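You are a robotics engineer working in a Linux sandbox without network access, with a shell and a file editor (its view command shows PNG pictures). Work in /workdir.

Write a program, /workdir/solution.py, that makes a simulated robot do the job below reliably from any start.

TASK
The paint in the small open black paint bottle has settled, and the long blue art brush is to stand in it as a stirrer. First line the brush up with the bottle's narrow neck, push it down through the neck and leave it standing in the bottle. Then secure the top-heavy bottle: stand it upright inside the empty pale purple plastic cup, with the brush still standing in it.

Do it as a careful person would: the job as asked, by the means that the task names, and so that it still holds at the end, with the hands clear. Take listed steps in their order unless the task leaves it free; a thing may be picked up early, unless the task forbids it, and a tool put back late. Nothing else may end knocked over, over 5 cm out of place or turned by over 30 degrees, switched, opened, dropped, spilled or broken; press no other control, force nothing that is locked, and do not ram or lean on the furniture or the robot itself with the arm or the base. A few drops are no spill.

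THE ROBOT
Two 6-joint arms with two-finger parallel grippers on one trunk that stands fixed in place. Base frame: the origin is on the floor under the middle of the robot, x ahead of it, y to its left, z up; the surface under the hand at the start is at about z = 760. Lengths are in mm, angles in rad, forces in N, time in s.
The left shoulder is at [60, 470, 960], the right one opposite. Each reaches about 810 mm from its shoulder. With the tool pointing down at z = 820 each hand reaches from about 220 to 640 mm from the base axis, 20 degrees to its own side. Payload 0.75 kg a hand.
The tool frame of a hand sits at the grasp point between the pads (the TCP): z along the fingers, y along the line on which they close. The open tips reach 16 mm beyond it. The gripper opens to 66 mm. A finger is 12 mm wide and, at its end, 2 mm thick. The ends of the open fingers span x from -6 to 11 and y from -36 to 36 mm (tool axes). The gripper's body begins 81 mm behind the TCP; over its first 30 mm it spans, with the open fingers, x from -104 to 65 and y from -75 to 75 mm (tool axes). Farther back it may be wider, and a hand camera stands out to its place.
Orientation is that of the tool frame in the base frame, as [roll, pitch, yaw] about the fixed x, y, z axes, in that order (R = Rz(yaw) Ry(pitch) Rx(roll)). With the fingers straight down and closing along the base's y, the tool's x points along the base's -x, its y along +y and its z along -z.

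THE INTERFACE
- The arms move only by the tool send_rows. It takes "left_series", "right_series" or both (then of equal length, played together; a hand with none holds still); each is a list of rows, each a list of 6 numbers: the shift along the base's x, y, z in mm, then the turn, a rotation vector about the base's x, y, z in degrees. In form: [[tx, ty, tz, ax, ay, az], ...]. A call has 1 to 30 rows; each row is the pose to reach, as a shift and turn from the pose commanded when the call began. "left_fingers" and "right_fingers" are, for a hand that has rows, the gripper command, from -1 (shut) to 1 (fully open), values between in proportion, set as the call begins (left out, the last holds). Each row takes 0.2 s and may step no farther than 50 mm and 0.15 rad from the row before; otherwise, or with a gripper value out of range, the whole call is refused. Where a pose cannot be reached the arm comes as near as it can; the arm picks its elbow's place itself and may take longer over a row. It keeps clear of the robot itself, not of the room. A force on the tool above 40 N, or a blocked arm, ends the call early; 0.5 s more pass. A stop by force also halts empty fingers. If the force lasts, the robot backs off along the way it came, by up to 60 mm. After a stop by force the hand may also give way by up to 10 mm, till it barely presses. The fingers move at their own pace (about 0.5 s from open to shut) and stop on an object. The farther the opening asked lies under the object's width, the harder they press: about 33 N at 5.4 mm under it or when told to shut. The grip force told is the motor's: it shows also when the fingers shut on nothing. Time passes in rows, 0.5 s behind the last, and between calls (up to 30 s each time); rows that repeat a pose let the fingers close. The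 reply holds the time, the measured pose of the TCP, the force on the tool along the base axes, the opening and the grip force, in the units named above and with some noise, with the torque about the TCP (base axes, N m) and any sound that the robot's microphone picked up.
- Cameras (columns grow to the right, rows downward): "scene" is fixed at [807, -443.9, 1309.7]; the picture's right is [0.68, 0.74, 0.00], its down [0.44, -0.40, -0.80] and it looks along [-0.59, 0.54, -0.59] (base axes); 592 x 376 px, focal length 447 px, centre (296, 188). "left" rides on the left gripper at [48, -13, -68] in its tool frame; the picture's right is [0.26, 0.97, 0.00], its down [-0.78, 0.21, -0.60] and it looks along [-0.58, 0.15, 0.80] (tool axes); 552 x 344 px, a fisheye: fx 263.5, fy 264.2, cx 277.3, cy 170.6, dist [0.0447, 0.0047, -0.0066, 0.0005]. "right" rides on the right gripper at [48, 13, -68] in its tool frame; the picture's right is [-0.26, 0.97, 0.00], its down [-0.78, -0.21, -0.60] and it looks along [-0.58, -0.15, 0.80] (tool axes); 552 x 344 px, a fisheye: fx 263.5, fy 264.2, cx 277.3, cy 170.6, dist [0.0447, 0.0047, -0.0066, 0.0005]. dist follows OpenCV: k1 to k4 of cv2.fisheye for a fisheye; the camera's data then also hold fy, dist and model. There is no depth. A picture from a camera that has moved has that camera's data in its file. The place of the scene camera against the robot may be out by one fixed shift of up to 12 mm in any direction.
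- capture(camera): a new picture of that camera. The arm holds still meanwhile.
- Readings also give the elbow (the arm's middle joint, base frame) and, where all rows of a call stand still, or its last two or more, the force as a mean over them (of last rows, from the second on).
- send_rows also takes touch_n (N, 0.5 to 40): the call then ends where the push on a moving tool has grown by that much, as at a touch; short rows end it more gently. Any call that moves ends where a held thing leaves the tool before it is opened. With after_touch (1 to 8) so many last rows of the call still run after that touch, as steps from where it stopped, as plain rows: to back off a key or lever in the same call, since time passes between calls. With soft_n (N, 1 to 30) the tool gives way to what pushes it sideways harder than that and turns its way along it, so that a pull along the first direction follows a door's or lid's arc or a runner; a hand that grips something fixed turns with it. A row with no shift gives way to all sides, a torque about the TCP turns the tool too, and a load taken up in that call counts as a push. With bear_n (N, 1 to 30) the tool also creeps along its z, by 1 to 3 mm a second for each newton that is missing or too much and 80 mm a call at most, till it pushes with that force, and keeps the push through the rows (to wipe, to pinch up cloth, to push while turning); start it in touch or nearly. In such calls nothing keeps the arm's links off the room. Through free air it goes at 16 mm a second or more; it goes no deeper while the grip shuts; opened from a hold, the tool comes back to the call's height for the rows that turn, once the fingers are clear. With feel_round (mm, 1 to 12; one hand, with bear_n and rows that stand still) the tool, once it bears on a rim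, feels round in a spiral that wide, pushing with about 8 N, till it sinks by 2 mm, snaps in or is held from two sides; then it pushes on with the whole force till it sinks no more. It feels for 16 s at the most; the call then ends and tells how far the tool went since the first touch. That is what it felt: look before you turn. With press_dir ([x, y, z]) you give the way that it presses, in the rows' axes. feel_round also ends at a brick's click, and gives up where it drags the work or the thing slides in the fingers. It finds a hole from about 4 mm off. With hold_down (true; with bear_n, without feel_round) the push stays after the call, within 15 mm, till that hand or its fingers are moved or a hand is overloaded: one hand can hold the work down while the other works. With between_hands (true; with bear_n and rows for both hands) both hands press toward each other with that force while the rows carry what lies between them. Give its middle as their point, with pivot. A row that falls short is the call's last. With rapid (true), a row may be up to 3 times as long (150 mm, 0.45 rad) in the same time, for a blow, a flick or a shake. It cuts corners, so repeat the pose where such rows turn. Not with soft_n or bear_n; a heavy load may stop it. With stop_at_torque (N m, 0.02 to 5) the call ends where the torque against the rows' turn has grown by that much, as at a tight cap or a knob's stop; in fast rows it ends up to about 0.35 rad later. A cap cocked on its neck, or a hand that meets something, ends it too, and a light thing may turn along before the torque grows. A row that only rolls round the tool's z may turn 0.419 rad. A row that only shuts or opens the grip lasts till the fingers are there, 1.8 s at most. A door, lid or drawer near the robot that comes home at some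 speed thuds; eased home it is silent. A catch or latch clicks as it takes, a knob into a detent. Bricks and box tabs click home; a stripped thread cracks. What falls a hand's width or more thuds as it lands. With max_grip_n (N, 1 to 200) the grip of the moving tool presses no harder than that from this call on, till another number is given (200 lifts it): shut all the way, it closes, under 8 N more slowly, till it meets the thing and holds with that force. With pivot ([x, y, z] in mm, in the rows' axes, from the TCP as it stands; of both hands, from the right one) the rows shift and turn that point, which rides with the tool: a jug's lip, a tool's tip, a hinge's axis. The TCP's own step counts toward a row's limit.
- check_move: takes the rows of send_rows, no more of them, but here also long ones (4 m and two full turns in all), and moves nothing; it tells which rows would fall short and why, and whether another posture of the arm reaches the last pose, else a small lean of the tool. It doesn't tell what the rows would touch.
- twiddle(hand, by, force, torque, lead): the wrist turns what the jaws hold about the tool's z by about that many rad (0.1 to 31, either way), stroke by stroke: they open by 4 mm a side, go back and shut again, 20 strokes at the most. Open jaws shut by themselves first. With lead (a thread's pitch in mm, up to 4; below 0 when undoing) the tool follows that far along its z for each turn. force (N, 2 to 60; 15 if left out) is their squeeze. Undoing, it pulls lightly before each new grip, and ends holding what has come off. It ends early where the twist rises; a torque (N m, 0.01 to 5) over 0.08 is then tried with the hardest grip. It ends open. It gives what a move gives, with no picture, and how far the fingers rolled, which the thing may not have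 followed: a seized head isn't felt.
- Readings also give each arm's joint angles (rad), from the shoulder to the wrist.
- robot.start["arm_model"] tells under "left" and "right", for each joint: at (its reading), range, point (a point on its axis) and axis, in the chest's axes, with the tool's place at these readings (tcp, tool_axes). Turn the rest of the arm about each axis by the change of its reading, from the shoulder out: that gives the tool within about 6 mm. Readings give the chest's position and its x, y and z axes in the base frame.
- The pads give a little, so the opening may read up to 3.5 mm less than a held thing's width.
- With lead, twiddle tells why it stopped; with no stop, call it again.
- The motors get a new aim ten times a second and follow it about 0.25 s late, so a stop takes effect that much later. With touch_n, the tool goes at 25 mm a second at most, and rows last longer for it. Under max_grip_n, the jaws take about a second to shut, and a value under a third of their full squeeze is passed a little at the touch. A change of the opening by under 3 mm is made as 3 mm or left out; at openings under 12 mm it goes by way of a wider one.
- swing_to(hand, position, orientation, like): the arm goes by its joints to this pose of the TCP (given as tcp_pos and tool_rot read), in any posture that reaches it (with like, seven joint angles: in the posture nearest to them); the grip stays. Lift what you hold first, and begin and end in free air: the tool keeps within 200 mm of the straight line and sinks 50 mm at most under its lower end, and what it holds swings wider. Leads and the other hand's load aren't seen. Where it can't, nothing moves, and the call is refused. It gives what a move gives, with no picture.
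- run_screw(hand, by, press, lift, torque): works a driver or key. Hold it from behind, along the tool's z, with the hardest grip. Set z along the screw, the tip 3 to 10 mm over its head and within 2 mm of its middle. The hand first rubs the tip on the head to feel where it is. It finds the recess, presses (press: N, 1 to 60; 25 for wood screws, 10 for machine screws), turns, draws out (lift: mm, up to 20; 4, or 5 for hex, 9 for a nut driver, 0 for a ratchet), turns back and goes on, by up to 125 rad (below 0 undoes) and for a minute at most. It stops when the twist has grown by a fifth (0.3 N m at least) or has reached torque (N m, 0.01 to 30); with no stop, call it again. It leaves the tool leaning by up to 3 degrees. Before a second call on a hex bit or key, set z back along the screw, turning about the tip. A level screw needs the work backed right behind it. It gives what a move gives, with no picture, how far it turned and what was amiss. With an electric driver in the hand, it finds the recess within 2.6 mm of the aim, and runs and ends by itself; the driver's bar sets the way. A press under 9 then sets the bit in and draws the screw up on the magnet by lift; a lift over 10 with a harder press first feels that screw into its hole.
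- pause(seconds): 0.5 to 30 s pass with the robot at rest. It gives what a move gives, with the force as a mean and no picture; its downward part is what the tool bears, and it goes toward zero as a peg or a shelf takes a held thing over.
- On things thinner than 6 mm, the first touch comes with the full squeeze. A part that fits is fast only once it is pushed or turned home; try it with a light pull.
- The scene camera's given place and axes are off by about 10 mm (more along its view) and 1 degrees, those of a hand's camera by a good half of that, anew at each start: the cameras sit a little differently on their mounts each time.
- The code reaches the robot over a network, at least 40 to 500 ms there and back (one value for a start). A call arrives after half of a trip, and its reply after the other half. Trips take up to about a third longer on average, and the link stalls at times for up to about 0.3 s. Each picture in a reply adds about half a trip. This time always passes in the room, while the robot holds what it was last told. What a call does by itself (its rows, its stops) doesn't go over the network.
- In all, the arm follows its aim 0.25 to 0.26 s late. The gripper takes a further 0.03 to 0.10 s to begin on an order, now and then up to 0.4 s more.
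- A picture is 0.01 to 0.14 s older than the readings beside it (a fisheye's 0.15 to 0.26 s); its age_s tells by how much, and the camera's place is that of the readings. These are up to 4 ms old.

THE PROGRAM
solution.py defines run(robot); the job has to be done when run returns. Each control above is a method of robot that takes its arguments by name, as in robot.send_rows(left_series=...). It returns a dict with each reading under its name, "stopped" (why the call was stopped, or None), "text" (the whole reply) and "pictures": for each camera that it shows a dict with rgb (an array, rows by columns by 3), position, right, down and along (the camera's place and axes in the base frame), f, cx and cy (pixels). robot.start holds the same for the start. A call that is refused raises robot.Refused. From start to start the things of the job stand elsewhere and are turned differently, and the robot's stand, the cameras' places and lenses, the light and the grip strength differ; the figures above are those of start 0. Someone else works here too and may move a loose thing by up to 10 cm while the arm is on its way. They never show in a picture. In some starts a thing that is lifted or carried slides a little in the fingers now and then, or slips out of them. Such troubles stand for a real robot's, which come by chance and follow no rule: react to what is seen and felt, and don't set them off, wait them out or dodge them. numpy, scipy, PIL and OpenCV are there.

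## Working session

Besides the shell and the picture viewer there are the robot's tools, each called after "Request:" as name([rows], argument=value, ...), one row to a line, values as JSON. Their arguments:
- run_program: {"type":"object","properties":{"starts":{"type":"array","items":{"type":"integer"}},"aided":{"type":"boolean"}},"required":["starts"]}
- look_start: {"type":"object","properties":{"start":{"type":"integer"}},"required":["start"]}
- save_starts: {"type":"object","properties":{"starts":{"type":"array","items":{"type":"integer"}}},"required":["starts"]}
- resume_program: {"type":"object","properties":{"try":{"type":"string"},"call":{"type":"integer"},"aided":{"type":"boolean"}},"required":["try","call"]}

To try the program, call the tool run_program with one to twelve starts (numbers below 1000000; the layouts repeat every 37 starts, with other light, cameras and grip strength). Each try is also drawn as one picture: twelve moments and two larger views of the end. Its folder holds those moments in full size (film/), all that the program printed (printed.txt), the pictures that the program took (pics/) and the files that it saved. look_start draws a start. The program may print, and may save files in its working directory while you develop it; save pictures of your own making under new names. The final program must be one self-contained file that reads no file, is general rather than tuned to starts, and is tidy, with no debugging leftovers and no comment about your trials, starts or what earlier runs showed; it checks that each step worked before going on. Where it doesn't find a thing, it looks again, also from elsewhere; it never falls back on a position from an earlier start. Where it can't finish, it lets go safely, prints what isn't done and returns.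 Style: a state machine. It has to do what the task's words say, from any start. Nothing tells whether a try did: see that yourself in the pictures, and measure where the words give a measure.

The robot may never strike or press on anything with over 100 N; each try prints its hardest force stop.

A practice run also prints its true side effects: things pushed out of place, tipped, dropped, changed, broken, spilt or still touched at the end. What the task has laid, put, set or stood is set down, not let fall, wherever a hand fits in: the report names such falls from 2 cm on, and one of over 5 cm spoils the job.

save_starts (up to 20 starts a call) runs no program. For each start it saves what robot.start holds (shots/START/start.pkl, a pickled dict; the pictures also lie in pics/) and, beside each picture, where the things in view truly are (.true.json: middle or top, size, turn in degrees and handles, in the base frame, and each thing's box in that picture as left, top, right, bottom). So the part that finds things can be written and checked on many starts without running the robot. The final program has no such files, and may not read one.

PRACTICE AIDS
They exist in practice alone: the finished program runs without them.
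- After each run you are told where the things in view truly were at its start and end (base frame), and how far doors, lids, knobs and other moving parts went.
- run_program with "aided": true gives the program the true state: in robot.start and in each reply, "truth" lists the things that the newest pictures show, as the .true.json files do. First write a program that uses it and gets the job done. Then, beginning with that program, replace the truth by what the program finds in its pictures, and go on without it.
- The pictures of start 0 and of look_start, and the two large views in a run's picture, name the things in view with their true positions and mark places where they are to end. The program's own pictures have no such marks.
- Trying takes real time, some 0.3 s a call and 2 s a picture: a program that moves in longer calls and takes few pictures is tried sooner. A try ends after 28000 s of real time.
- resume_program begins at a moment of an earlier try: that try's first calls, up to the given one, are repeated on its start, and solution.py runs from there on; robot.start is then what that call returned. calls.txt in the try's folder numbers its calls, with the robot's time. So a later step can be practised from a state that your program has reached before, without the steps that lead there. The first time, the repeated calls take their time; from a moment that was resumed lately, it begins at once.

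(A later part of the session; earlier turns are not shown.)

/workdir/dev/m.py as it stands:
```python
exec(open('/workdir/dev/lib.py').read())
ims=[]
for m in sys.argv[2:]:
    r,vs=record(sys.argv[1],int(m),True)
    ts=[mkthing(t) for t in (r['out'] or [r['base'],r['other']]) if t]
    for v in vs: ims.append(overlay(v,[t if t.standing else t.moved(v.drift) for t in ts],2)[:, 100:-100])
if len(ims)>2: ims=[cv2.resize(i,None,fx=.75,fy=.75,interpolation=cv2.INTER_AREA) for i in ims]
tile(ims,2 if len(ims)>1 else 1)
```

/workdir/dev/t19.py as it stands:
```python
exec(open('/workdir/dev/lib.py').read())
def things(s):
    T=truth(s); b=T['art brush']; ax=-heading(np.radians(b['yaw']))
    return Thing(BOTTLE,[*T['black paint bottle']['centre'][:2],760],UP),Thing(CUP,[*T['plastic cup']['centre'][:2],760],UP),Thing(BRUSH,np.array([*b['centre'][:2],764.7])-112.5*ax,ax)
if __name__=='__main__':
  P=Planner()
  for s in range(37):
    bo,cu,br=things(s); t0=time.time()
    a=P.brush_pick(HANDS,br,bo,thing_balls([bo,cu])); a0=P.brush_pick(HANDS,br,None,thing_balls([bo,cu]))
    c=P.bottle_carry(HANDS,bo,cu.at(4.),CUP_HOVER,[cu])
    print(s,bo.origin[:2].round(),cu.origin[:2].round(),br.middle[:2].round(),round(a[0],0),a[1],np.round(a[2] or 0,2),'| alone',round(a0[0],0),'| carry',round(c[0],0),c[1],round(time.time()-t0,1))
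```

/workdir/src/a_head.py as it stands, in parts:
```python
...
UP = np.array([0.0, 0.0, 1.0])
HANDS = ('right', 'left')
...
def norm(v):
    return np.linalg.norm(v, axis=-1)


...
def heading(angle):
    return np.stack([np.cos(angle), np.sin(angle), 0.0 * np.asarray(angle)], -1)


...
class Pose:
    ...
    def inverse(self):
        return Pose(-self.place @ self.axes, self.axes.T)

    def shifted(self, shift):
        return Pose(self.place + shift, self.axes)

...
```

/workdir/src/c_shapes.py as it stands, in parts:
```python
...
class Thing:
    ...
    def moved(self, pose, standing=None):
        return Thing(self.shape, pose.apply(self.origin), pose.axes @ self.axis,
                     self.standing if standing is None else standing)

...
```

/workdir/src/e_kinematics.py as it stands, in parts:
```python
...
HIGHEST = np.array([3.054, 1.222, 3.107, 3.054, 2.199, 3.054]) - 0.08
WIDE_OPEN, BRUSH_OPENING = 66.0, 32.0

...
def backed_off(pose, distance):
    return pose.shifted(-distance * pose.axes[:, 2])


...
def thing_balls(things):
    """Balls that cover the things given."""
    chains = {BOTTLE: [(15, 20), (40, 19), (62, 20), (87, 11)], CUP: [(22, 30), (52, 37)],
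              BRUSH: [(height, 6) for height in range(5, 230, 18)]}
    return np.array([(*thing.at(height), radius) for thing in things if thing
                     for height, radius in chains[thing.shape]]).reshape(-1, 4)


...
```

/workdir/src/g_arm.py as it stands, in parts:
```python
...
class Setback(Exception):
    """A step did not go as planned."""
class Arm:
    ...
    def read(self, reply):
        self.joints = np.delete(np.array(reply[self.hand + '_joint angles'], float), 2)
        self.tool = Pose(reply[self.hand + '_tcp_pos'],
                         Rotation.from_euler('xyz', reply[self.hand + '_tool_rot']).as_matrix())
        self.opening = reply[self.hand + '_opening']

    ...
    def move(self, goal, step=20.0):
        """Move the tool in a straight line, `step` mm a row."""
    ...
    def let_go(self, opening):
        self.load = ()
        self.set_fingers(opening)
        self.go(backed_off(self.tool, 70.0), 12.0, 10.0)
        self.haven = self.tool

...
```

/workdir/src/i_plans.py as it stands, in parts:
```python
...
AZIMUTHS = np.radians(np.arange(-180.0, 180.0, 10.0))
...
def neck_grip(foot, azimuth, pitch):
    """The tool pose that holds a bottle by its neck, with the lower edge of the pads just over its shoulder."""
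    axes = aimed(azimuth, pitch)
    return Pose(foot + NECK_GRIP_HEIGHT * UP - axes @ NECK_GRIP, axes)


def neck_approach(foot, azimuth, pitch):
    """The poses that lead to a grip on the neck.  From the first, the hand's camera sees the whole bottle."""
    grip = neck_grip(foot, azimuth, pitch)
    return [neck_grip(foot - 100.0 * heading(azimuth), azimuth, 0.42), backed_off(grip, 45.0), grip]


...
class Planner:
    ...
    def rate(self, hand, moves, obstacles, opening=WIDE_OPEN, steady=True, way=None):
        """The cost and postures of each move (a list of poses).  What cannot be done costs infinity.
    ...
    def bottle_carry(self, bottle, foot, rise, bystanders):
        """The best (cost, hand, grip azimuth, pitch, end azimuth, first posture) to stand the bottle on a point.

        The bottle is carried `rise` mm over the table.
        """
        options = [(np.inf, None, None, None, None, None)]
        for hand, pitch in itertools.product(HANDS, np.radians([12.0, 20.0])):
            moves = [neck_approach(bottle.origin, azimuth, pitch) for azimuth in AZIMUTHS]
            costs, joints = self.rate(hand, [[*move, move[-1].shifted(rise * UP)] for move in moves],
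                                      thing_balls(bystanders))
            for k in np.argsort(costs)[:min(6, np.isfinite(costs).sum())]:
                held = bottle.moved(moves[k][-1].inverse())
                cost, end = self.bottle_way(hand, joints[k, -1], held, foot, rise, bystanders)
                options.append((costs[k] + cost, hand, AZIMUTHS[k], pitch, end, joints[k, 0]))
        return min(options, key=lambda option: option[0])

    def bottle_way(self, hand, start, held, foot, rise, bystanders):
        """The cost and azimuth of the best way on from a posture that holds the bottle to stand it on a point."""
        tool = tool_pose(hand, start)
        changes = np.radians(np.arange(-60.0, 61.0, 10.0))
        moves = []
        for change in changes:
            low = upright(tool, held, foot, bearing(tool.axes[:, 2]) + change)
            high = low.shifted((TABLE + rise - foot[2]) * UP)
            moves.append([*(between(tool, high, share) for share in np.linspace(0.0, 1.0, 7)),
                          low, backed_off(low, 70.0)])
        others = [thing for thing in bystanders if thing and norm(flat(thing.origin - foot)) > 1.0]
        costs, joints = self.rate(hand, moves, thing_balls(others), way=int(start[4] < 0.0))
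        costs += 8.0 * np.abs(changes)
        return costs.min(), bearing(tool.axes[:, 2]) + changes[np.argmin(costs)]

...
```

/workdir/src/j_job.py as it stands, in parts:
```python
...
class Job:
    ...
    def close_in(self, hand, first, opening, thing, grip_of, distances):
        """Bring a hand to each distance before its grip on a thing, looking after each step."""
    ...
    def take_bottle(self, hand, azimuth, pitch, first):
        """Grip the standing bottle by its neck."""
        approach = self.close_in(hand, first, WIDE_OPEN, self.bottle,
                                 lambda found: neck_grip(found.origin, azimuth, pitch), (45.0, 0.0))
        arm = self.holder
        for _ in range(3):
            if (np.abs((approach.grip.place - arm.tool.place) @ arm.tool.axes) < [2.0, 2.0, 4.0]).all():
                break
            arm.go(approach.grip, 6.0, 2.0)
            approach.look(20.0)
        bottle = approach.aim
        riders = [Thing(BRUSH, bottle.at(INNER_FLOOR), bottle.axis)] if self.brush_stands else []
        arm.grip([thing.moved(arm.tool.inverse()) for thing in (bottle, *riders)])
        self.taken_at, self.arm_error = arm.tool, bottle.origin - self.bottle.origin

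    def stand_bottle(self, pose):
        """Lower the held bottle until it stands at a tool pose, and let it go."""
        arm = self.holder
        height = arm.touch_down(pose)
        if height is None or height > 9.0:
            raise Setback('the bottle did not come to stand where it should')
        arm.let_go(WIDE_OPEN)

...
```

```bash
cd /workdir && python - <<'E'
s=open('src/e_kinematics.py').read()
s=s.replace("WIDE_OPEN, BRUSH_OPENING = 66.0, 32.0","WIDE_OPEN, NECK_OPENING, BRUSH_OPENING = 66.0, 50.0, 32.0")
open('src/e_kinematics.py','w').write(s)
s=open('src/i_plans.py').read()
s=s.replace('''def neck_approach(foot, azimuth, pitch):
    """The poses that lead to a grip on the neck.  From the first, the hand's camera sees the whole bottle."""
    grip = neck_grip(foot, azimuth, pitch)
    return [neck_grip(foot - 100.0 * heading(azimuth), azimuth, 0.42), backed_off(grip, 45.0), grip]
''','''def neck_approach(foot, azimuth, pitch, rise):
    """The poses that lead to a grip on the neck.  From the first, `rise` mm higher, the whole bottle is in view."""
    grip = neck_grip(foot, azimuth, pitch)
    lookout = neck_grip(foot - 100.0 * heading(azimuth) + rise * UP, azimuth, 0.42 + rise / 210.0)
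    return [lookout, backed_off(grip, 45.0), grip]
''')
s=s.replace('''        for hand, pitch in itertools.product(HANDS, np.radians([12.0, 20.0])):
            moves = [neck_approach(bottle.origin, azimuth, pitch) for azimuth in AZIMUTHS]
            costs, joints = self.rate(hand, [[*move, move[-1].shifted(rise * UP)] for move in moves],
                                      thing_balls(bystanders))
            for k in np.argsort(costs)[:min(6, np.isfinite(costs).sum())]:
                held = bottle.moved(moves[k][-1].inverse())
                cost, end = self.bottle_way(hand, joints[k, -1], held, foot, rise, bystanders)
                options.append((costs[k] + cost, hand, AZIMUTHS[k], pitch, end, joints[k, 0]))
''','''        for hand, pitch in itertools.product(HANDS, np.radians([12.0, 20.0])):
            moves = [neck_approach(bottle.origin, azimuth, pitch, high) for azimuth in AZIMUTHS for high in (0.0, 20.0, 40.0)]
            costs, joints = self.rate(hand, [[*move, move[-1].shifted(rise * UP)] for move in moves],
                                      thing_balls(bystanders), NECK_OPENING)
            best = np.argmin(costs.reshape(-1, 3), 1) + 3 * np.arange(len(AZIMUTHS))
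            for k in sorted(best[np.isfinite(costs[best])], key=costs.__getitem__)[:6]:
                held = bottle.moved(moves[k][-1].inverse())
                cost, end = self.bottle_way(hand, joints[k, -1], held, foot, rise, bystanders)
                options.append((costs[k] + cost, hand, AZIMUTHS[k // 3], pitch, end, joints[k, 0]))
''')
s=s.replace("costs, joints = self.rate(hand, moves, thing_balls(others), way=int(start[4] < 0.0))","costs, joints = self.rate(hand, moves, thing_balls(others), NECK_OPENING, way=int(start[4] < 0.0))")
open('src/i_plans.py','w').write(s)
s=open('src/j_job.py').read()
s=s.replace("approach = self.close_in(hand, first, WIDE_OPEN, self.bottle,","approach = self.close_in(hand, first, NECK_OPENING, self.bottle,")
s=s.replace('''            raise Setback('the bottle did not come to stand where it should')
        arm.let_go(WIDE_OPEN)''','''            raise Setback('the bottle did not come to stand where it should')
        arm.let_go(NECK_OPENING)''')
open('src/j_job.py','w').write(s)
E
time python dev/t27.py 0 q
```

```text
0 [450. 191.] [413.  37.] [ 438. -106.] 108.0 right [143.     0.     1.    -0.15] | alone 11.0 | carry 34.0 left [ 0.    0.35 -0.7 ]  0.2
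2 [500. 195.] [397.  -4.] [ 486. -164.] inf None 0 | alone 7.0 | carry 28.0 left [-0.35  0.21 -1.22] (91, [-69.0, -58.0], 'left') 5.2
3 [382. 142.] [298.  23.] [ 397. -208.] 20.0 right [143.     0.     1.    -0.15] | alone 6.0 | carry 70.0 right [1.57 0.35 1.92]  0.2
4 [500. 181.] [388. 142.] [462. -83.] inf None 0 | alone 34.0 | carry 31.0 left [-1.92  0.35 -2.09] (159, [16.0, -89.0], 'left') 5.8
9 [480. 199.] [327. 101.] [373. -92.] inf None 0 | alone 1.0 | carry 72.0 left [ 0.    0.35 -1.05] (153, [-23.0, -128.0], 'left') 2.1
12 [442.  89.] [325.  24.] [389.  -9.] 129.0 right [130.    -0.26   1.     0.  ] | alone 56.0 | carry 11.0 left [-0.87  0.21 -1.57]  0.2
14 [374. 120.] [374.  18.] [473.  18.] 91.0 left [170.     0.42  -1.     0.15] | alone 83.0 | carry 56.0 left [-0.7   0.35 -1.05]  0.2
16 [385.  94.] [349.  16.] [ 448. -182.] 24.0 right [156.     0.21   1.    -0.15] | alone 1.0 | carry 73.0 left [-0.52  0.21 -1.05]  0.1
17 [494. 123.] [381. 176.] [359. -58.] 58.0 right [156.   0.  -1.   0.] | alone 14.0 | carry 42.0 left [-1.75  0.35 -2.27]  0.3
19 [416. 136.] [328.  38.] [463. -33.] 69.0 right [156.    0.    1.   -0.3] | alone 22.0 | carry 47.0 left [-0.35  0.35 -1.22]  0.2
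21 [486. -72.] [300.  73.] [423.  32.] 54.0 left [156.     0.21  -1.     0.  ] | alone 32.0 | carry 15.0 right [0.87 0.21 1.92]  0.3
24 [438. 165.] [ 346. -123.] [ 460. -168.] 70.0 right [156.   0.   1.   0.] | alone 22.0 | carry 74.0 left [-0.17  0.35 -0.87]  0.2
26 [465. 144.] [353.  97.] [ 478. -206.] 109.0 right [156.   0.  -1.   0.] | alone 22.0 | carry 132.0 right [1.4  0.21 1.4 ] (231, [23.0, -128.0], 'left') 2.4
27 [431. 156.] [ 375. -147.] [396. -32.] 74.0 right [143.     0.     1.     0.15] | alone 22.0 | carry 61.0 left [-0.35  0.21 -1.4 ]  0.3
30 [448.  68.] [402. -13.] [ 435. -196.] 16.0 right [170.   0.   1.   0.] | alone 1.0 | carry 63.0 left [-0.35  0.35 -0.7 ]  0.2
31 [416. -20.] [ 353. -153.] [ 493. -106.] 50.0 right [143.     0.     1.    -0.15] | alone 14.0 | carry 29.0 right [1.92 0.35 1.92]  0.3
34 [494.  36.] [378. 129.] [325. -89.] 55.0 right [143.     0.     1.     0.15] | alone 40.0 | carry 25.0 left [-1.57  0.35 -2.09]  0.2
real	0m23.245s
user	0m23.331s
sys	0m0.108s
```

```bash
cd /workdir && ./mk d && cat > dev/s <<'E'
#!/bin/bash
# short summary of runs
for d in /workdir/runs/$1*; do echo "#### $(basename $d)"; grep -v -E '\] (swing|move|ease_down|set_fingers|viewpoints|calibrate)|hand err|^== (survey|recover|finish|lower)' $d/debug.txt | sed -E 's/ +/ /g; s/(bottle|cup|brush) \[[^]]*\] sup/\1/g; s/true centre diff/T/; s/measured/M/' | cut -c1-200; done
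E
cat > dev/w <<'E'
#!/bin/bash
# warnings only: setbacks, forces, swings and moves that end far off
for d in /workdir/runs/$1*; do echo "#### $(basename $d)"; python - $d <<'P'
import sys,re,numpy as np
L=open(sys.argv[1]+'/debug.txt').read().split('\n'); st=''
for i,l in enumerate(L):
    l=re.sub(' +',' ',l)
    if l.startswith('=='): st=l.split()[1]
    m=re.search(r'\] (swing|move).*err \[([^]]*)\]',l)
    if m:
        e=np.array(m[2].split(),float)
        if np.linalg.norm(e)>(15 if m[1]=='swing' else 11): print(' ',st,l[:130])
    elif l.startswith('!!') or 'FORCE' in l or 'TEXT' in l or 'FAILED' in l or re.search('brush_pick|bottle_carry|bottle_shift',l): print(' ',st,l[:150])
    elif 'press_down' in l: print('   down',l.split()[-1],end='')
    elif 'sup' in l and min(map(float,re.findall(r'sup ([\d.]+)',l)))<0.5: print(' ',st,re.sub(r'(bottle|cup|brush) \[[^]]*\] sup',r'\1',l)[:130])
print()
P
done
E
chmod +x dev/w
```

```text
1918 solution.py
```

Request:
run_program(starts=[0,14,16,26], aided=true)

```text
start 0: the program ran to its end; ended at 306 s after 232 calls; force stops 0; side effects: none; picture: runs/023_start0/film.png
truly, at the start (base frame, mm): art brush middle [449.0, -134.0, 765.0], turned -69.0 degrees; paint black top [450.0, 191.0, 764.0], turned 84.0 degrees; black paint bottle middle [450.0, 191.0, 808.0], turned 84.0 degrees; lilac cup top [413.0, 37.0, 764.0], turned -160.0 degrees; marker pen cap middle [342.0, 338.0, 877.0], turned 90.0 degrees; marker pen cap middle [327.0, 352.0, 877.0], turned 90.0 degrees; plastic cup middle [413.0, 37.0, 797.0], turned -160.0 degrees; black lacing cord middle [560.0, -105.0, 761.0]; marker pen middle [342.0, 338.0, 827.0], turned 90.0 degrees; marker pen middle [327.0, 352.0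, 827.0], turned 90.0 degrees; punch lever middle [593.0, -270.0, 826.0], turned to -0.0 degrees (shut 0.0, open 24.0); awl middle [618.0, -142.0, 767.0], turned -93.0 degrees; pen pot middle [350.0, 360.0, 809.0], turned 90.0 degrees; mask cut-out middle [595.0, -5.0, 761.0], turned -180.0 degrees; ball of twine middle [480.0, 350.0, 795.0], turned 90.0 degrees; lever punch middle [602.0, -270.0, 782.0], turned 90.0 degrees
truly, at the end (base frame, mm): art brush middle [410.0, 31.0, 881.0], turned 27.0 degrees; paint black top [413.0, 33.0, 768.0], turned 73.0 degrees; black paint bottle middle [413.0, 33.0, 812.0], turned 73.0 degrees; lilac cup top [413.0, 37.0, 764.0], turned -160.0 degrees; marker pen cap middle [327.0, 352.0, 877.0], turned 90.0 degrees; marker pen cap middle [342.0, 338.0, 877.0], turned 90.0 degrees; marker pen middle [327.0, 352.0, 827.0], turned 90.0 degrees; marker pen middle [342.0, 338.0, 827.0], turned 90.0 degrees; slop tub middle [370.0, 500.0, 817.0], turned 90.0 degrees; pen pot middle [350.0, 360.0, 809.0], turned 90.0 degrees; ball of twine middle [480.0, 350.0, 795.0], turned 90.0 degrees; lid middle [600.0, 470.0, 852.0], turned 90.0 degrees; lid middle [600.0, 540.0, 852.0], turned 90.0 degrees; grey paint bottle middle [600.0, 470.0, 808.0], turned 90.0 degrees; punch lever middle [593.0, -270.0, 826.0], turned to -0.0 degrees (shut 0.0, open 24.0); white paint bottle middle [600.0, 540.0, 808.0], turned 90.0 degrees
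truly, parts that move: punch lever turns from 0 (shut) to 24 (open) degrees: -0 at the start, -0 to -0 on the way, -0 at the end; punch pin slides from 0 (shut) to 6 (open) mm: -0 at the start, -0 to -0 on the way, -0 at the end
push_down: the right arm has no straight way to its goal
The brush stands in the bottle, and the bottle stands in the cup.

start 14: the program ran to its end; ended at 787 s after 552 calls; force stops 0; side effects: none; picture: runs/023_start14/film.png
truly, at the start (base frame, mm): art brush middle [483.0, -10.0, 765.0], turned -70.0 degrees; paint black top [374.0, 120.0, 764.0], turned -172.0 degrees; black paint bottle middle [374.0, 120.0, 808.0], turned -172.0 degrees; lilac cup top [374.0, 18.0, 764.0], turned 102.0 degrees; marker pen cap middle [342.0, 338.0, 877.0], turned 90.0 degrees; marker pen cap middle [327.0, 352.0, 877.0], turned 90.0 degrees; plastic cup middle [374.0, 18.0, 797.0], turned 102.0 degrees; marker pen middle [342.0, 338.0, 827.0], turned 90.0 degrees; marker pen middle [327.0, 352.0, 827.0], turned 90.0 degrees; pen pot middle [350.0, 360.0, 809.0], turned 90.0 degrees; ball of twine middle [480.0, 350.0, 795.0], turned 90.0 degrees; black lacing cord middle [560.0, -105.0, 761.0]; slop tub middle [370.0, 500.0, 817.0], turned 90.0 degrees; mask cut-out middle [595.0, -5.0, 761.0], turned -180.0 degrees; lid middle [520.0, 140.0, 768.0], turned 90.0 degrees; awl middle [618.0, -142.0, 767.0], turned -93.0 degrees
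truly, at the end (base frame, mm): art brush middle [375.0, 19.0, 881.0], turned -130.0 degrees; paint black top [374.0, 17.0, 768.0], turned 145.0 degrees; black paint bottle middle [374.0, 17.0, 812.0], turned 145.0 degrees; lilac cup top [374.0, 18.0, 764.0], turned 102.0 degrees; punch lever middle [593.0, -270.0, 826.0], turned to -0.0 degrees (shut 0.0, open 24.0)
truly, parts that move: punch lever turns from 0 (shut) to 24 (open) degrees: -0 at the start, -0 to -0 on the way, -0 at the end
pick_brush: the brush has moved
pick_brush: the brush has moved
pick_brush: the brush has moved
pick_brush: the brush has moved
pick_brush: the brush has moved
pick_brush: the brush has moved
The brush stands in the bottle, and the bottle stands in the cup.

start 16: the program ran to its end; ended at 1198 s after 982 calls; force stops 0; side effects: none; picture: runs/023_start16/film.png
truly, at the start (base frame, mm): art brush middle [436.0, -209.0, 765.0], turned -115.0 degrees; paint black top [385.0, 94.0, 764.0], turned 58.0 degrees; black paint bottle middle [385.0, 94.0, 808.0], turned 58.0 degrees; lilac cup top [349.0, 16.0, 764.0], turned -4.0 degrees; marker pen cap middle [342.0, 288.0, 877.0], turned 90.0 degrees; marker pen cap middle [327.0, 302.0, 877.0], turned 90.0 degrees; plastic cup middle [349.0, 16.0, 797.0], turned -4.0 degrees; marker pen middle [342.0, 288.0, 827.0], turned 90.0 degrees; marker pen middle [327.0, 302.0, 827.0], turned 90.0 degrees; pen pot middle [350.0, 310.0, 809.0], turned 90.0 degrees; lid middle [520.0, 90.0, 768.0], turned 90.0 degrees; ball of twine middle [480.0, 300.0, 795.0], turned 90.0 degrees; black lacing cord middle [560.0, -155.0, 761.0]; punch lever middle [593.0, -320.0, 826.0], turned to -0.0 degrees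 (shut 0.0, open 24.0); slop tub middle [370.0, 450.0, 817.0], turned 90.0 degrees; mask cut-out middle [595.0, -55.0, 761.0], turned -180.0 degrees
truly, at the end (base frame, mm): art brush middle [348.0, 10.0, 879.0], turned 61.0 degrees; paint black top [350.0, 14.0, 768.0], turned 60.0 degrees; black paint bottle middle [350.0, 14.0, 812.0], turned 60.0 degrees; lilac cup top [349.0, 16.0, 764.0], turned -4.0 degrees; marker pen cap middle [327.0, 302.0, 877.0], turned 90.0 degrees; marker pen cap middle [342.0, 288.0, 877.0], turned 90.0 degrees; slop tub middle [370.0, 450.0, 817.0], turned 90.0 degrees; marker pen middle [327.0, 302.0, 827.0], turned 90.0 degrees; marker pen middle [342.0, 288.0, 827.0], turned 90.0 degrees; pen pot middle [350.0, 310.0, 809.0], turned 90.0 degrees; ball of twine middle [480.0, 300.0, 795.0], turned 90.0 degrees; lid middle [600.0, 420.0, 852.0], turned 90.0 degrees; punch lever middle [593.0, -320.0, 826.0], turned to -0.0 degrees (shut 0.0, open 24.0); grey paint bottle middle [600.0, 420.0, 808.0], turned 90.0 degrees; white paint bottle middle [600.0, 490.0, 808.0], turned 90.0 degrees
truly, parts that move: punch lever turns from 0 (shut) to 24 (open) degrees: -0 at the start, -0 to -0 on the way, -0 at the end; punch pin slides from 0 (shut) to 6 (open) mm: -0 at the start, -0 to -0 on the way, -0 at the end
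lift_bottle: the bottle is not where it was expected
lift_bottle: the bottle is not where it was expected
lift_bottle: the bottle is not where it was expected
lift_bottle: the bottle has moved
lift_bottle: the bottle is not where it was expected
lift_bottle: the bottle is not where it was expected
lift_bottle: the bottle has moved
lift_bottle: the bottle has moved
lift_bottle: the bottle has moved
lift_bottle: the bottle has moved
lift_bottle: the bottle is not where it was expected
The brush stands in the bottle, and the bottle stands in the cup.

start 26: the program ran to its end; ended at 492 s after 376 calls; force stops 0; side effects: none; picture: runs/023_start26/film.png
truly, at the start (base frame, mm): art brush middle [459.0, -184.0, 765.0], turned 131.0 degrees; paint black top [465.0, 144.0, 764.0], turned 35.0 degrees; black paint bottle middle [465.0, 144.0, 808.0], turned 35.0 degrees; lilac cup top [353.0, 97.0, 764.0], turned 34.0 degrees; marker pen cap middle [342.0, 288.0, 877.0], turned 90.0 degrees; marker pen cap middle [327.0, 302.0, 877.0], turned 90.0 degrees; marker pen middle [342.0, 288.0, 827.0], turned 90.0 degrees; marker pen middle [327.0, 302.0, 827.0], turned 90.0 degrees; pen pot middle [350.0, 310.0, 809.0], turned 90.0 degrees; plastic cup middle [353.0, 97.0, 797.0], turned 34.0 degrees; ball of twine middle [480.0, 300.0, 795.0], turned 90.0 degrees; slop tub middle [370.0, 450.0, 817.0], turned 90.0 degrees; lid middle [600.0, 420.0, 852.0], turned 90.0 degrees; lid middle [520.0, 90.0, 768.0], turned 90.0 degrees; black lacing cord middle [560.0, -155.0, 761.0]; mask cut-out middle [595.0, -55.0, 761.0], turned -180.0 degrees
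truly, at the end (base frame, mm): art brush middle [353.0, 101.0, 880.0], turned -135.0 degrees; paint black top [352.0, 99.0, 768.0], turned 37.0 degrees; black paint bottle middle [352.0, 99.0, 812.0], turned 37.0 degrees; lilac cup top [353.0, 97.0, 764.0], turned 34.0 degrees; marker pen cap middle [327.0, 302.0, 877.0], turned 90.0 degrees; marker pen cap middle [342.0, 288.0, 877.0], turned 90.0 degrees; slop tub middle [370.0, 450.0, 817.0], turned 90.0 degrees; marker pen middle [327.0, 302.0, 827.0], turned 90.0 degrees; marker pen middle [342.0, 288.0, 827.0], turned 90.0 degrees; pen pot middle [350.0, 310.0, 809.0], turned 90.0 degrees; ball of twine middle [480.0, 300.0, 795.0], turned 90.0 degrees; lid middle [600.0, 420.0, 852.0], turned 90.0 degrees; lid middle [600.0, 490.0, 852.0], turned 90.0 degrees; punch lever middle [593.0, -320.0, 826.0], turned to -0.0 degrees (shut 0.0, open 24.0); grey paint bottle middle [600.0, 420.0, 808.0], turned 90.0 degrees; white paint bottle middle [600.0, 490.0, 808.0], turned 90.0 degrees
truly, parts that move: punch lever turns from 0 (shut) to 24 (open) degrees: -0 at the start, -0 to -0 on the way, -0 at the end; punch pin slides from 0 (shut) to 6 (open) mm: -0 at the start, -0 to -0 on the way, -0 at the end
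pick_brush: the brush has slipped out of the fingers
pick_brush: the brush has moved
push_down: the right arm has no straight way to its goal
The brush stands in the bottle, and the bottle stands in the cup.
```

```bash
cd /workdir && dev/w 023_start0; dev/w 023_start26; sed -n '/== push_down/,/== recover/p' runs/023_start0/debug.txt | head -32| tail -14 | cut -c1-150;  grep -E "hand err|brush_pick|!!|bottle'" runs/023_start14/debug.txt | sed -E 's/ +/ /g' | head -24 | cut -c1-130
```

```text
#### 023_start0
  pick_brush  [31] brush_pick 101 right [143.0, 0.0, 1.0, -0.15] 
   down 7.6   down 6.1  push_down !! Setback the right arm has no straight way to its goal
   down -0.3  lift_bottle  [171] bottle_carry 43 left [0.35, 0.35, -0.52] 
   down -0.2
#### 023_start26
  pick_brush  [31] brush_pick 73 right [143.0, 0.0, 1.0, 0.15] 
   down 6.1   down 4.8  pick_brush  TEXT 50 ['stopped in row 10 (right hand): the held thing left the tool; the commanded pose is now the measured one']
  pick_brush !! Setback the brush has slipped out of the fingers
  pick_brush  [93] brush_pick 107 right [156.0, 0.0, -1.0, 0.0] 
  pick_brush !! Setback the brush has moved
  pick_brush  [161] brush_pick 117 right [143.0, 0.0, -1.0, 0.15] 
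   down -1.3   down -2.6  push_down !! Setback the right arm has no straight way to its goal
   down -0.8  lift_bottle  [309] bottle_carry 132 right [1.4, 0.21, 1.57] 
  lift_bottle  M18 [323] bottle 0.47 hand err [ 0. -0. -0.5] [-2.7 -0.8 0. ]
   down -1.2
  [81] ease_down 68.0 -> [ 0.6 -0.7] 
  [84] swing l [ -24    0  140   50  134 -169] at [ 498.1  482.4 1155.7] err [-0.4 -0.1  5.8] 
  [85] swing l [ 42 -24 225  35  68 -68] at [360.9 288.6 968.2] err [1.6 0.3 4.9] 
  M5 [83, 87] bottle [452.1 175.1 760. ] sup 0.81 brush [452.6 175.  826.6] sup 0.86 offset [ 0.5 -0.1 66.6] tilt [-0.9 -0.9]
      true centre diff [ -3.  -2. 131.] measured [ -1.2  -1.8 131.1] tilts 0 93
  [88] move r to [434.6 189.1 965.4] err [-0.9 -0.3 -4.1] 
  [89] move r to [434.6 189.1 953.8] err [0.8 0.2 0.9] 
  [90] move r to [434.6 189.1 942.1] err [ 0.1 -0.2 -5.4] 
  [91] move r to [434.6 189.1 930.4] err [ 0.8 -0.6 -3.3] 
!! Setback the right arm has no straight way to its goal
== recover call 91 t 117.7
== push_down call 142 t 185.5
  [143] move r to [ 436.7  184.  1013.5] err [-0.6 -0.5 -4.5] 
  [143] ease_down 105.0 -> [ 1.5 -4.6] 
 [('bottle', [374.0, 118.0], 0.85), ('cup', [374.0, 16.0], 0.88), ('brush', [525.0, -116.0], 0.72)]
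 [31] brush_pick 93 left [170.0, 0.42, -1.0, 0.15] 
 M0 [35] brush [ 543.7 -140.9 764.7] sup 0.99 hand err [-0.4 0.7 10.6] [ 1.4 1. -0.1]
 M1 [38] brush [ 545.9 -160.5 764.7] sup 0.60 hand err [-0. 0.1 -0.7] [-1.7 -0.7 0. ]
 M2 [41] brush [ 535.4 -138.3 764.7] sup 0.86 hand err [ 0.1 -0.1 -10.9] [-0.6 -0.4 -0. ]
!! Setback the brush has moved
 [('bottle', [373.0, 118.0], 0.83), ('cup', [373.0, 16.0], 0.88), ('brush', [524.0, -116.0], 0.72)]
 [88] brush_pick 93 left [170.0, 0.42, -1.0, 0.15] 
 M3 [92] brush [ 536.2 -118.7 764.7] sup 0.99 hand err [-0.2 0.1 -2.9] [ 1.6 0.6 -0.1]
 M4 [95] brush [ 548.9 -160.7 764.7] sup 0.86 hand err [-0.1 0.3 10. ] [-3. -1. -0.]
!! Setback the brush has moved
 [('bottle', [372.0, 118.0], 0.78), ('cup', [372.0, 17.0], 0.88), ('brush', [522.0, -115.0], 0.7)]
 [154] brush_pick 100 left [170.0, 0.42, -1.0, 0.15] 
 M5 [158] brush [ 534.2 -113.2 764.7] sup 0.99 hand err [-0.2 0. -2.8] [ 2.4 1. -0.1]
 M6 [161] brush [ 542. -139.6 764.7] sup 0.96 hand err [-0.1 0.2 8.7] [-1.4 -0.4 0. ]
!! Setback the brush has moved
 [('bottle', [372.0, 118.0], 0.85), ('cup', [373.0, 16.0], 0.88), ('brush', [523.0, -115.0], 0.76)]
 [220] brush_pick 99 left [170.0, 0.42, -1.0, 0.15] 
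 M7 [224] brush [ 534.5 -113. 764.7] sup 0.96 hand err [-0.2 -0. -3.6] [ 2.1 0.8 -0.1]
 M8 [227] brush [ 539.1 -132.7 764.7] sup 0.91 hand err [-0. 0.1 6.3] [-1. -0.3 0. ]
!! Setback the brush has moved
 [('bottle', [371.0, 118.0], 0.85), ('cup', [371.0, 17.0], 0.85), ('brush', [521.0, -115.0], 0.72)]
 [286] brush_pick 100 left [170.0, 0.42, -1.0, 0.15] 
 M9 [290] brush [ 534.5 -114.1 764.7] sup 1.00 hand err [-0.2 0. -0.4] [ 2.7 1.2 -0.1]
```

```bash
cd /workdir && grep -E "hand err|bottle_carry|FAILED" runs/023_start16/debug.txt | sed -E 's/ +/ /g' | cut -c1-130 | sed -n 4,24p; python dev/m.py 023_start16 7 9 11 13 2>&1 | tail -1
```

```text
 [102] bottle_carry 74 left [-2.27, 0.35, -2.09] 
 M7 [109] bottle [387.7 92.3 760. ] sup 0.79 hand err [-0.1 -0.1 -2.5] [ 0.9 -1.5 0. ]
 M8 [112] FAILED the bottle is not where it was expected
 [167] bottle_carry 74 left [-2.27, 0.35, -2.09] 
 M10 [172] bottle [387.8 91.8 760. ] sup 0.78 hand err [ 0. -0.1 -1.7] [ 0.9 -1.7 0. ]
 M11 [175] FAILED the bottle is not where it was expected
 [242] bottle_carry 87 left [-2.27, 0.35, -2.09] 
 M13 [247] bottle [389.2 93.7 760. ] sup 0.75 hand err [-0.1 0. -0.5] [ 1.8 -2.2 -0. ]
 M14 [250] FAILED the bottle is not where it was expected
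 [317] bottle_carry 89 left [-2.27, 0.35, -2.27] 
 M16 [323] bottle [388. 92.1 760. ] sup 0.79 hand err [-0.1 0. 1.1] [ 2.1 -2.6 -0. ]
 M17 [326] bottle [407. 110.6 760. ] sup 0.43 hand err [ -0.1 -0.1 -10.2] [-2.3 -3.6 0. ]
 [393] bottle_carry 87 left [-2.27, 0.35, -2.09] 
 M19 [399] bottle [388.2 92.3 760. ] sup 0.80 hand err [-0. -0.1 -0.5] [ 1.6 -2.2 0. ]
 M20 [402] FAILED the bottle is not where it was expected
 [468] bottle_carry 88 left [-2.27, 0.35, -2.27] 
 M22 [473] bottle [387.4 91.8 760. ] sup 0.80 hand err [-0. -0.1 -0.7] [ 1.2 -1.7 0. ]
 M23 [476] FAILED the bottle is not where it was expected
 [542] bottle_carry 94 left [-2.27, 0.35, -2.27] 
 M25 [547] bottle [392.6 96.7 760. ] sup 0.74 hand err [-0.2 -0.1 0.4] [ 1. -2.8 -0. ]
 M26 [550] bottle [410. 113.8 760. ] sup 0.44 hand err [-0.1 -0.1 -8. ] [-1.1 -3.7 0. ]
```

```bash
cd /workdir && ls && wc -l src/*.py && cat mk && ls dev && ls runs 2>/dev/null | tail -8
```

```text
__pycache__
dev
mk
pics
runs
shots
solution.py
src
start0
   91 src/a_head.py
  140 src/b_view.py
  107 src/c_shapes.py
  244 src/c_x_search.py
   66 src/d_fingers.py
  118 src/e_kinematics.py
   68 src/f_room.py
  174 src/g_arm.py
  142 src/h_eyes.py
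  241 src/i_plans.py
  426 src/j_job.py
 1817 total
#!/bin/bash
cd /workdir
if [ "$1" = d ]; then cat src/*.py dev/debug.py > solution.py; else cat src/*.py > solution.py; fi
python -m py_compile solution.py && wc -l solution.py
base.py
bot.png
cam.py
crops.py
cup.png
debug.py
e1.py
e2.py
e3.py
e4.py
e5.py
e6.py
e7.py
exp_common.py
g.png
g1.png
grid.py
lib.py
m.py
m0.png
m12.png
m16.png
m20.png
m24.png
m28.png
m32.png
m36.png
m4.png
m8.png
mont.py
rec.pkl
rem.py
resume.txt
s
s5.png
st.py
summ.py
summ2.py
t1.py
t10.py
t11.py
t12.py
t13.py
t14.py
t15.py
t16.py
t17.py
t18.py
t19.py
t2.py
t20.py
t21.py
t22.py
t23.py
t24.py
t25.py
t26.py
t27.py
t28.py
t3.py
t4.py
t5.py
t6.py
t7.py
t8.py
t9.py
w
022_start14
022_start20
022_start21
022_start30
023_start0
023_start14
023_start16
023_start26
```

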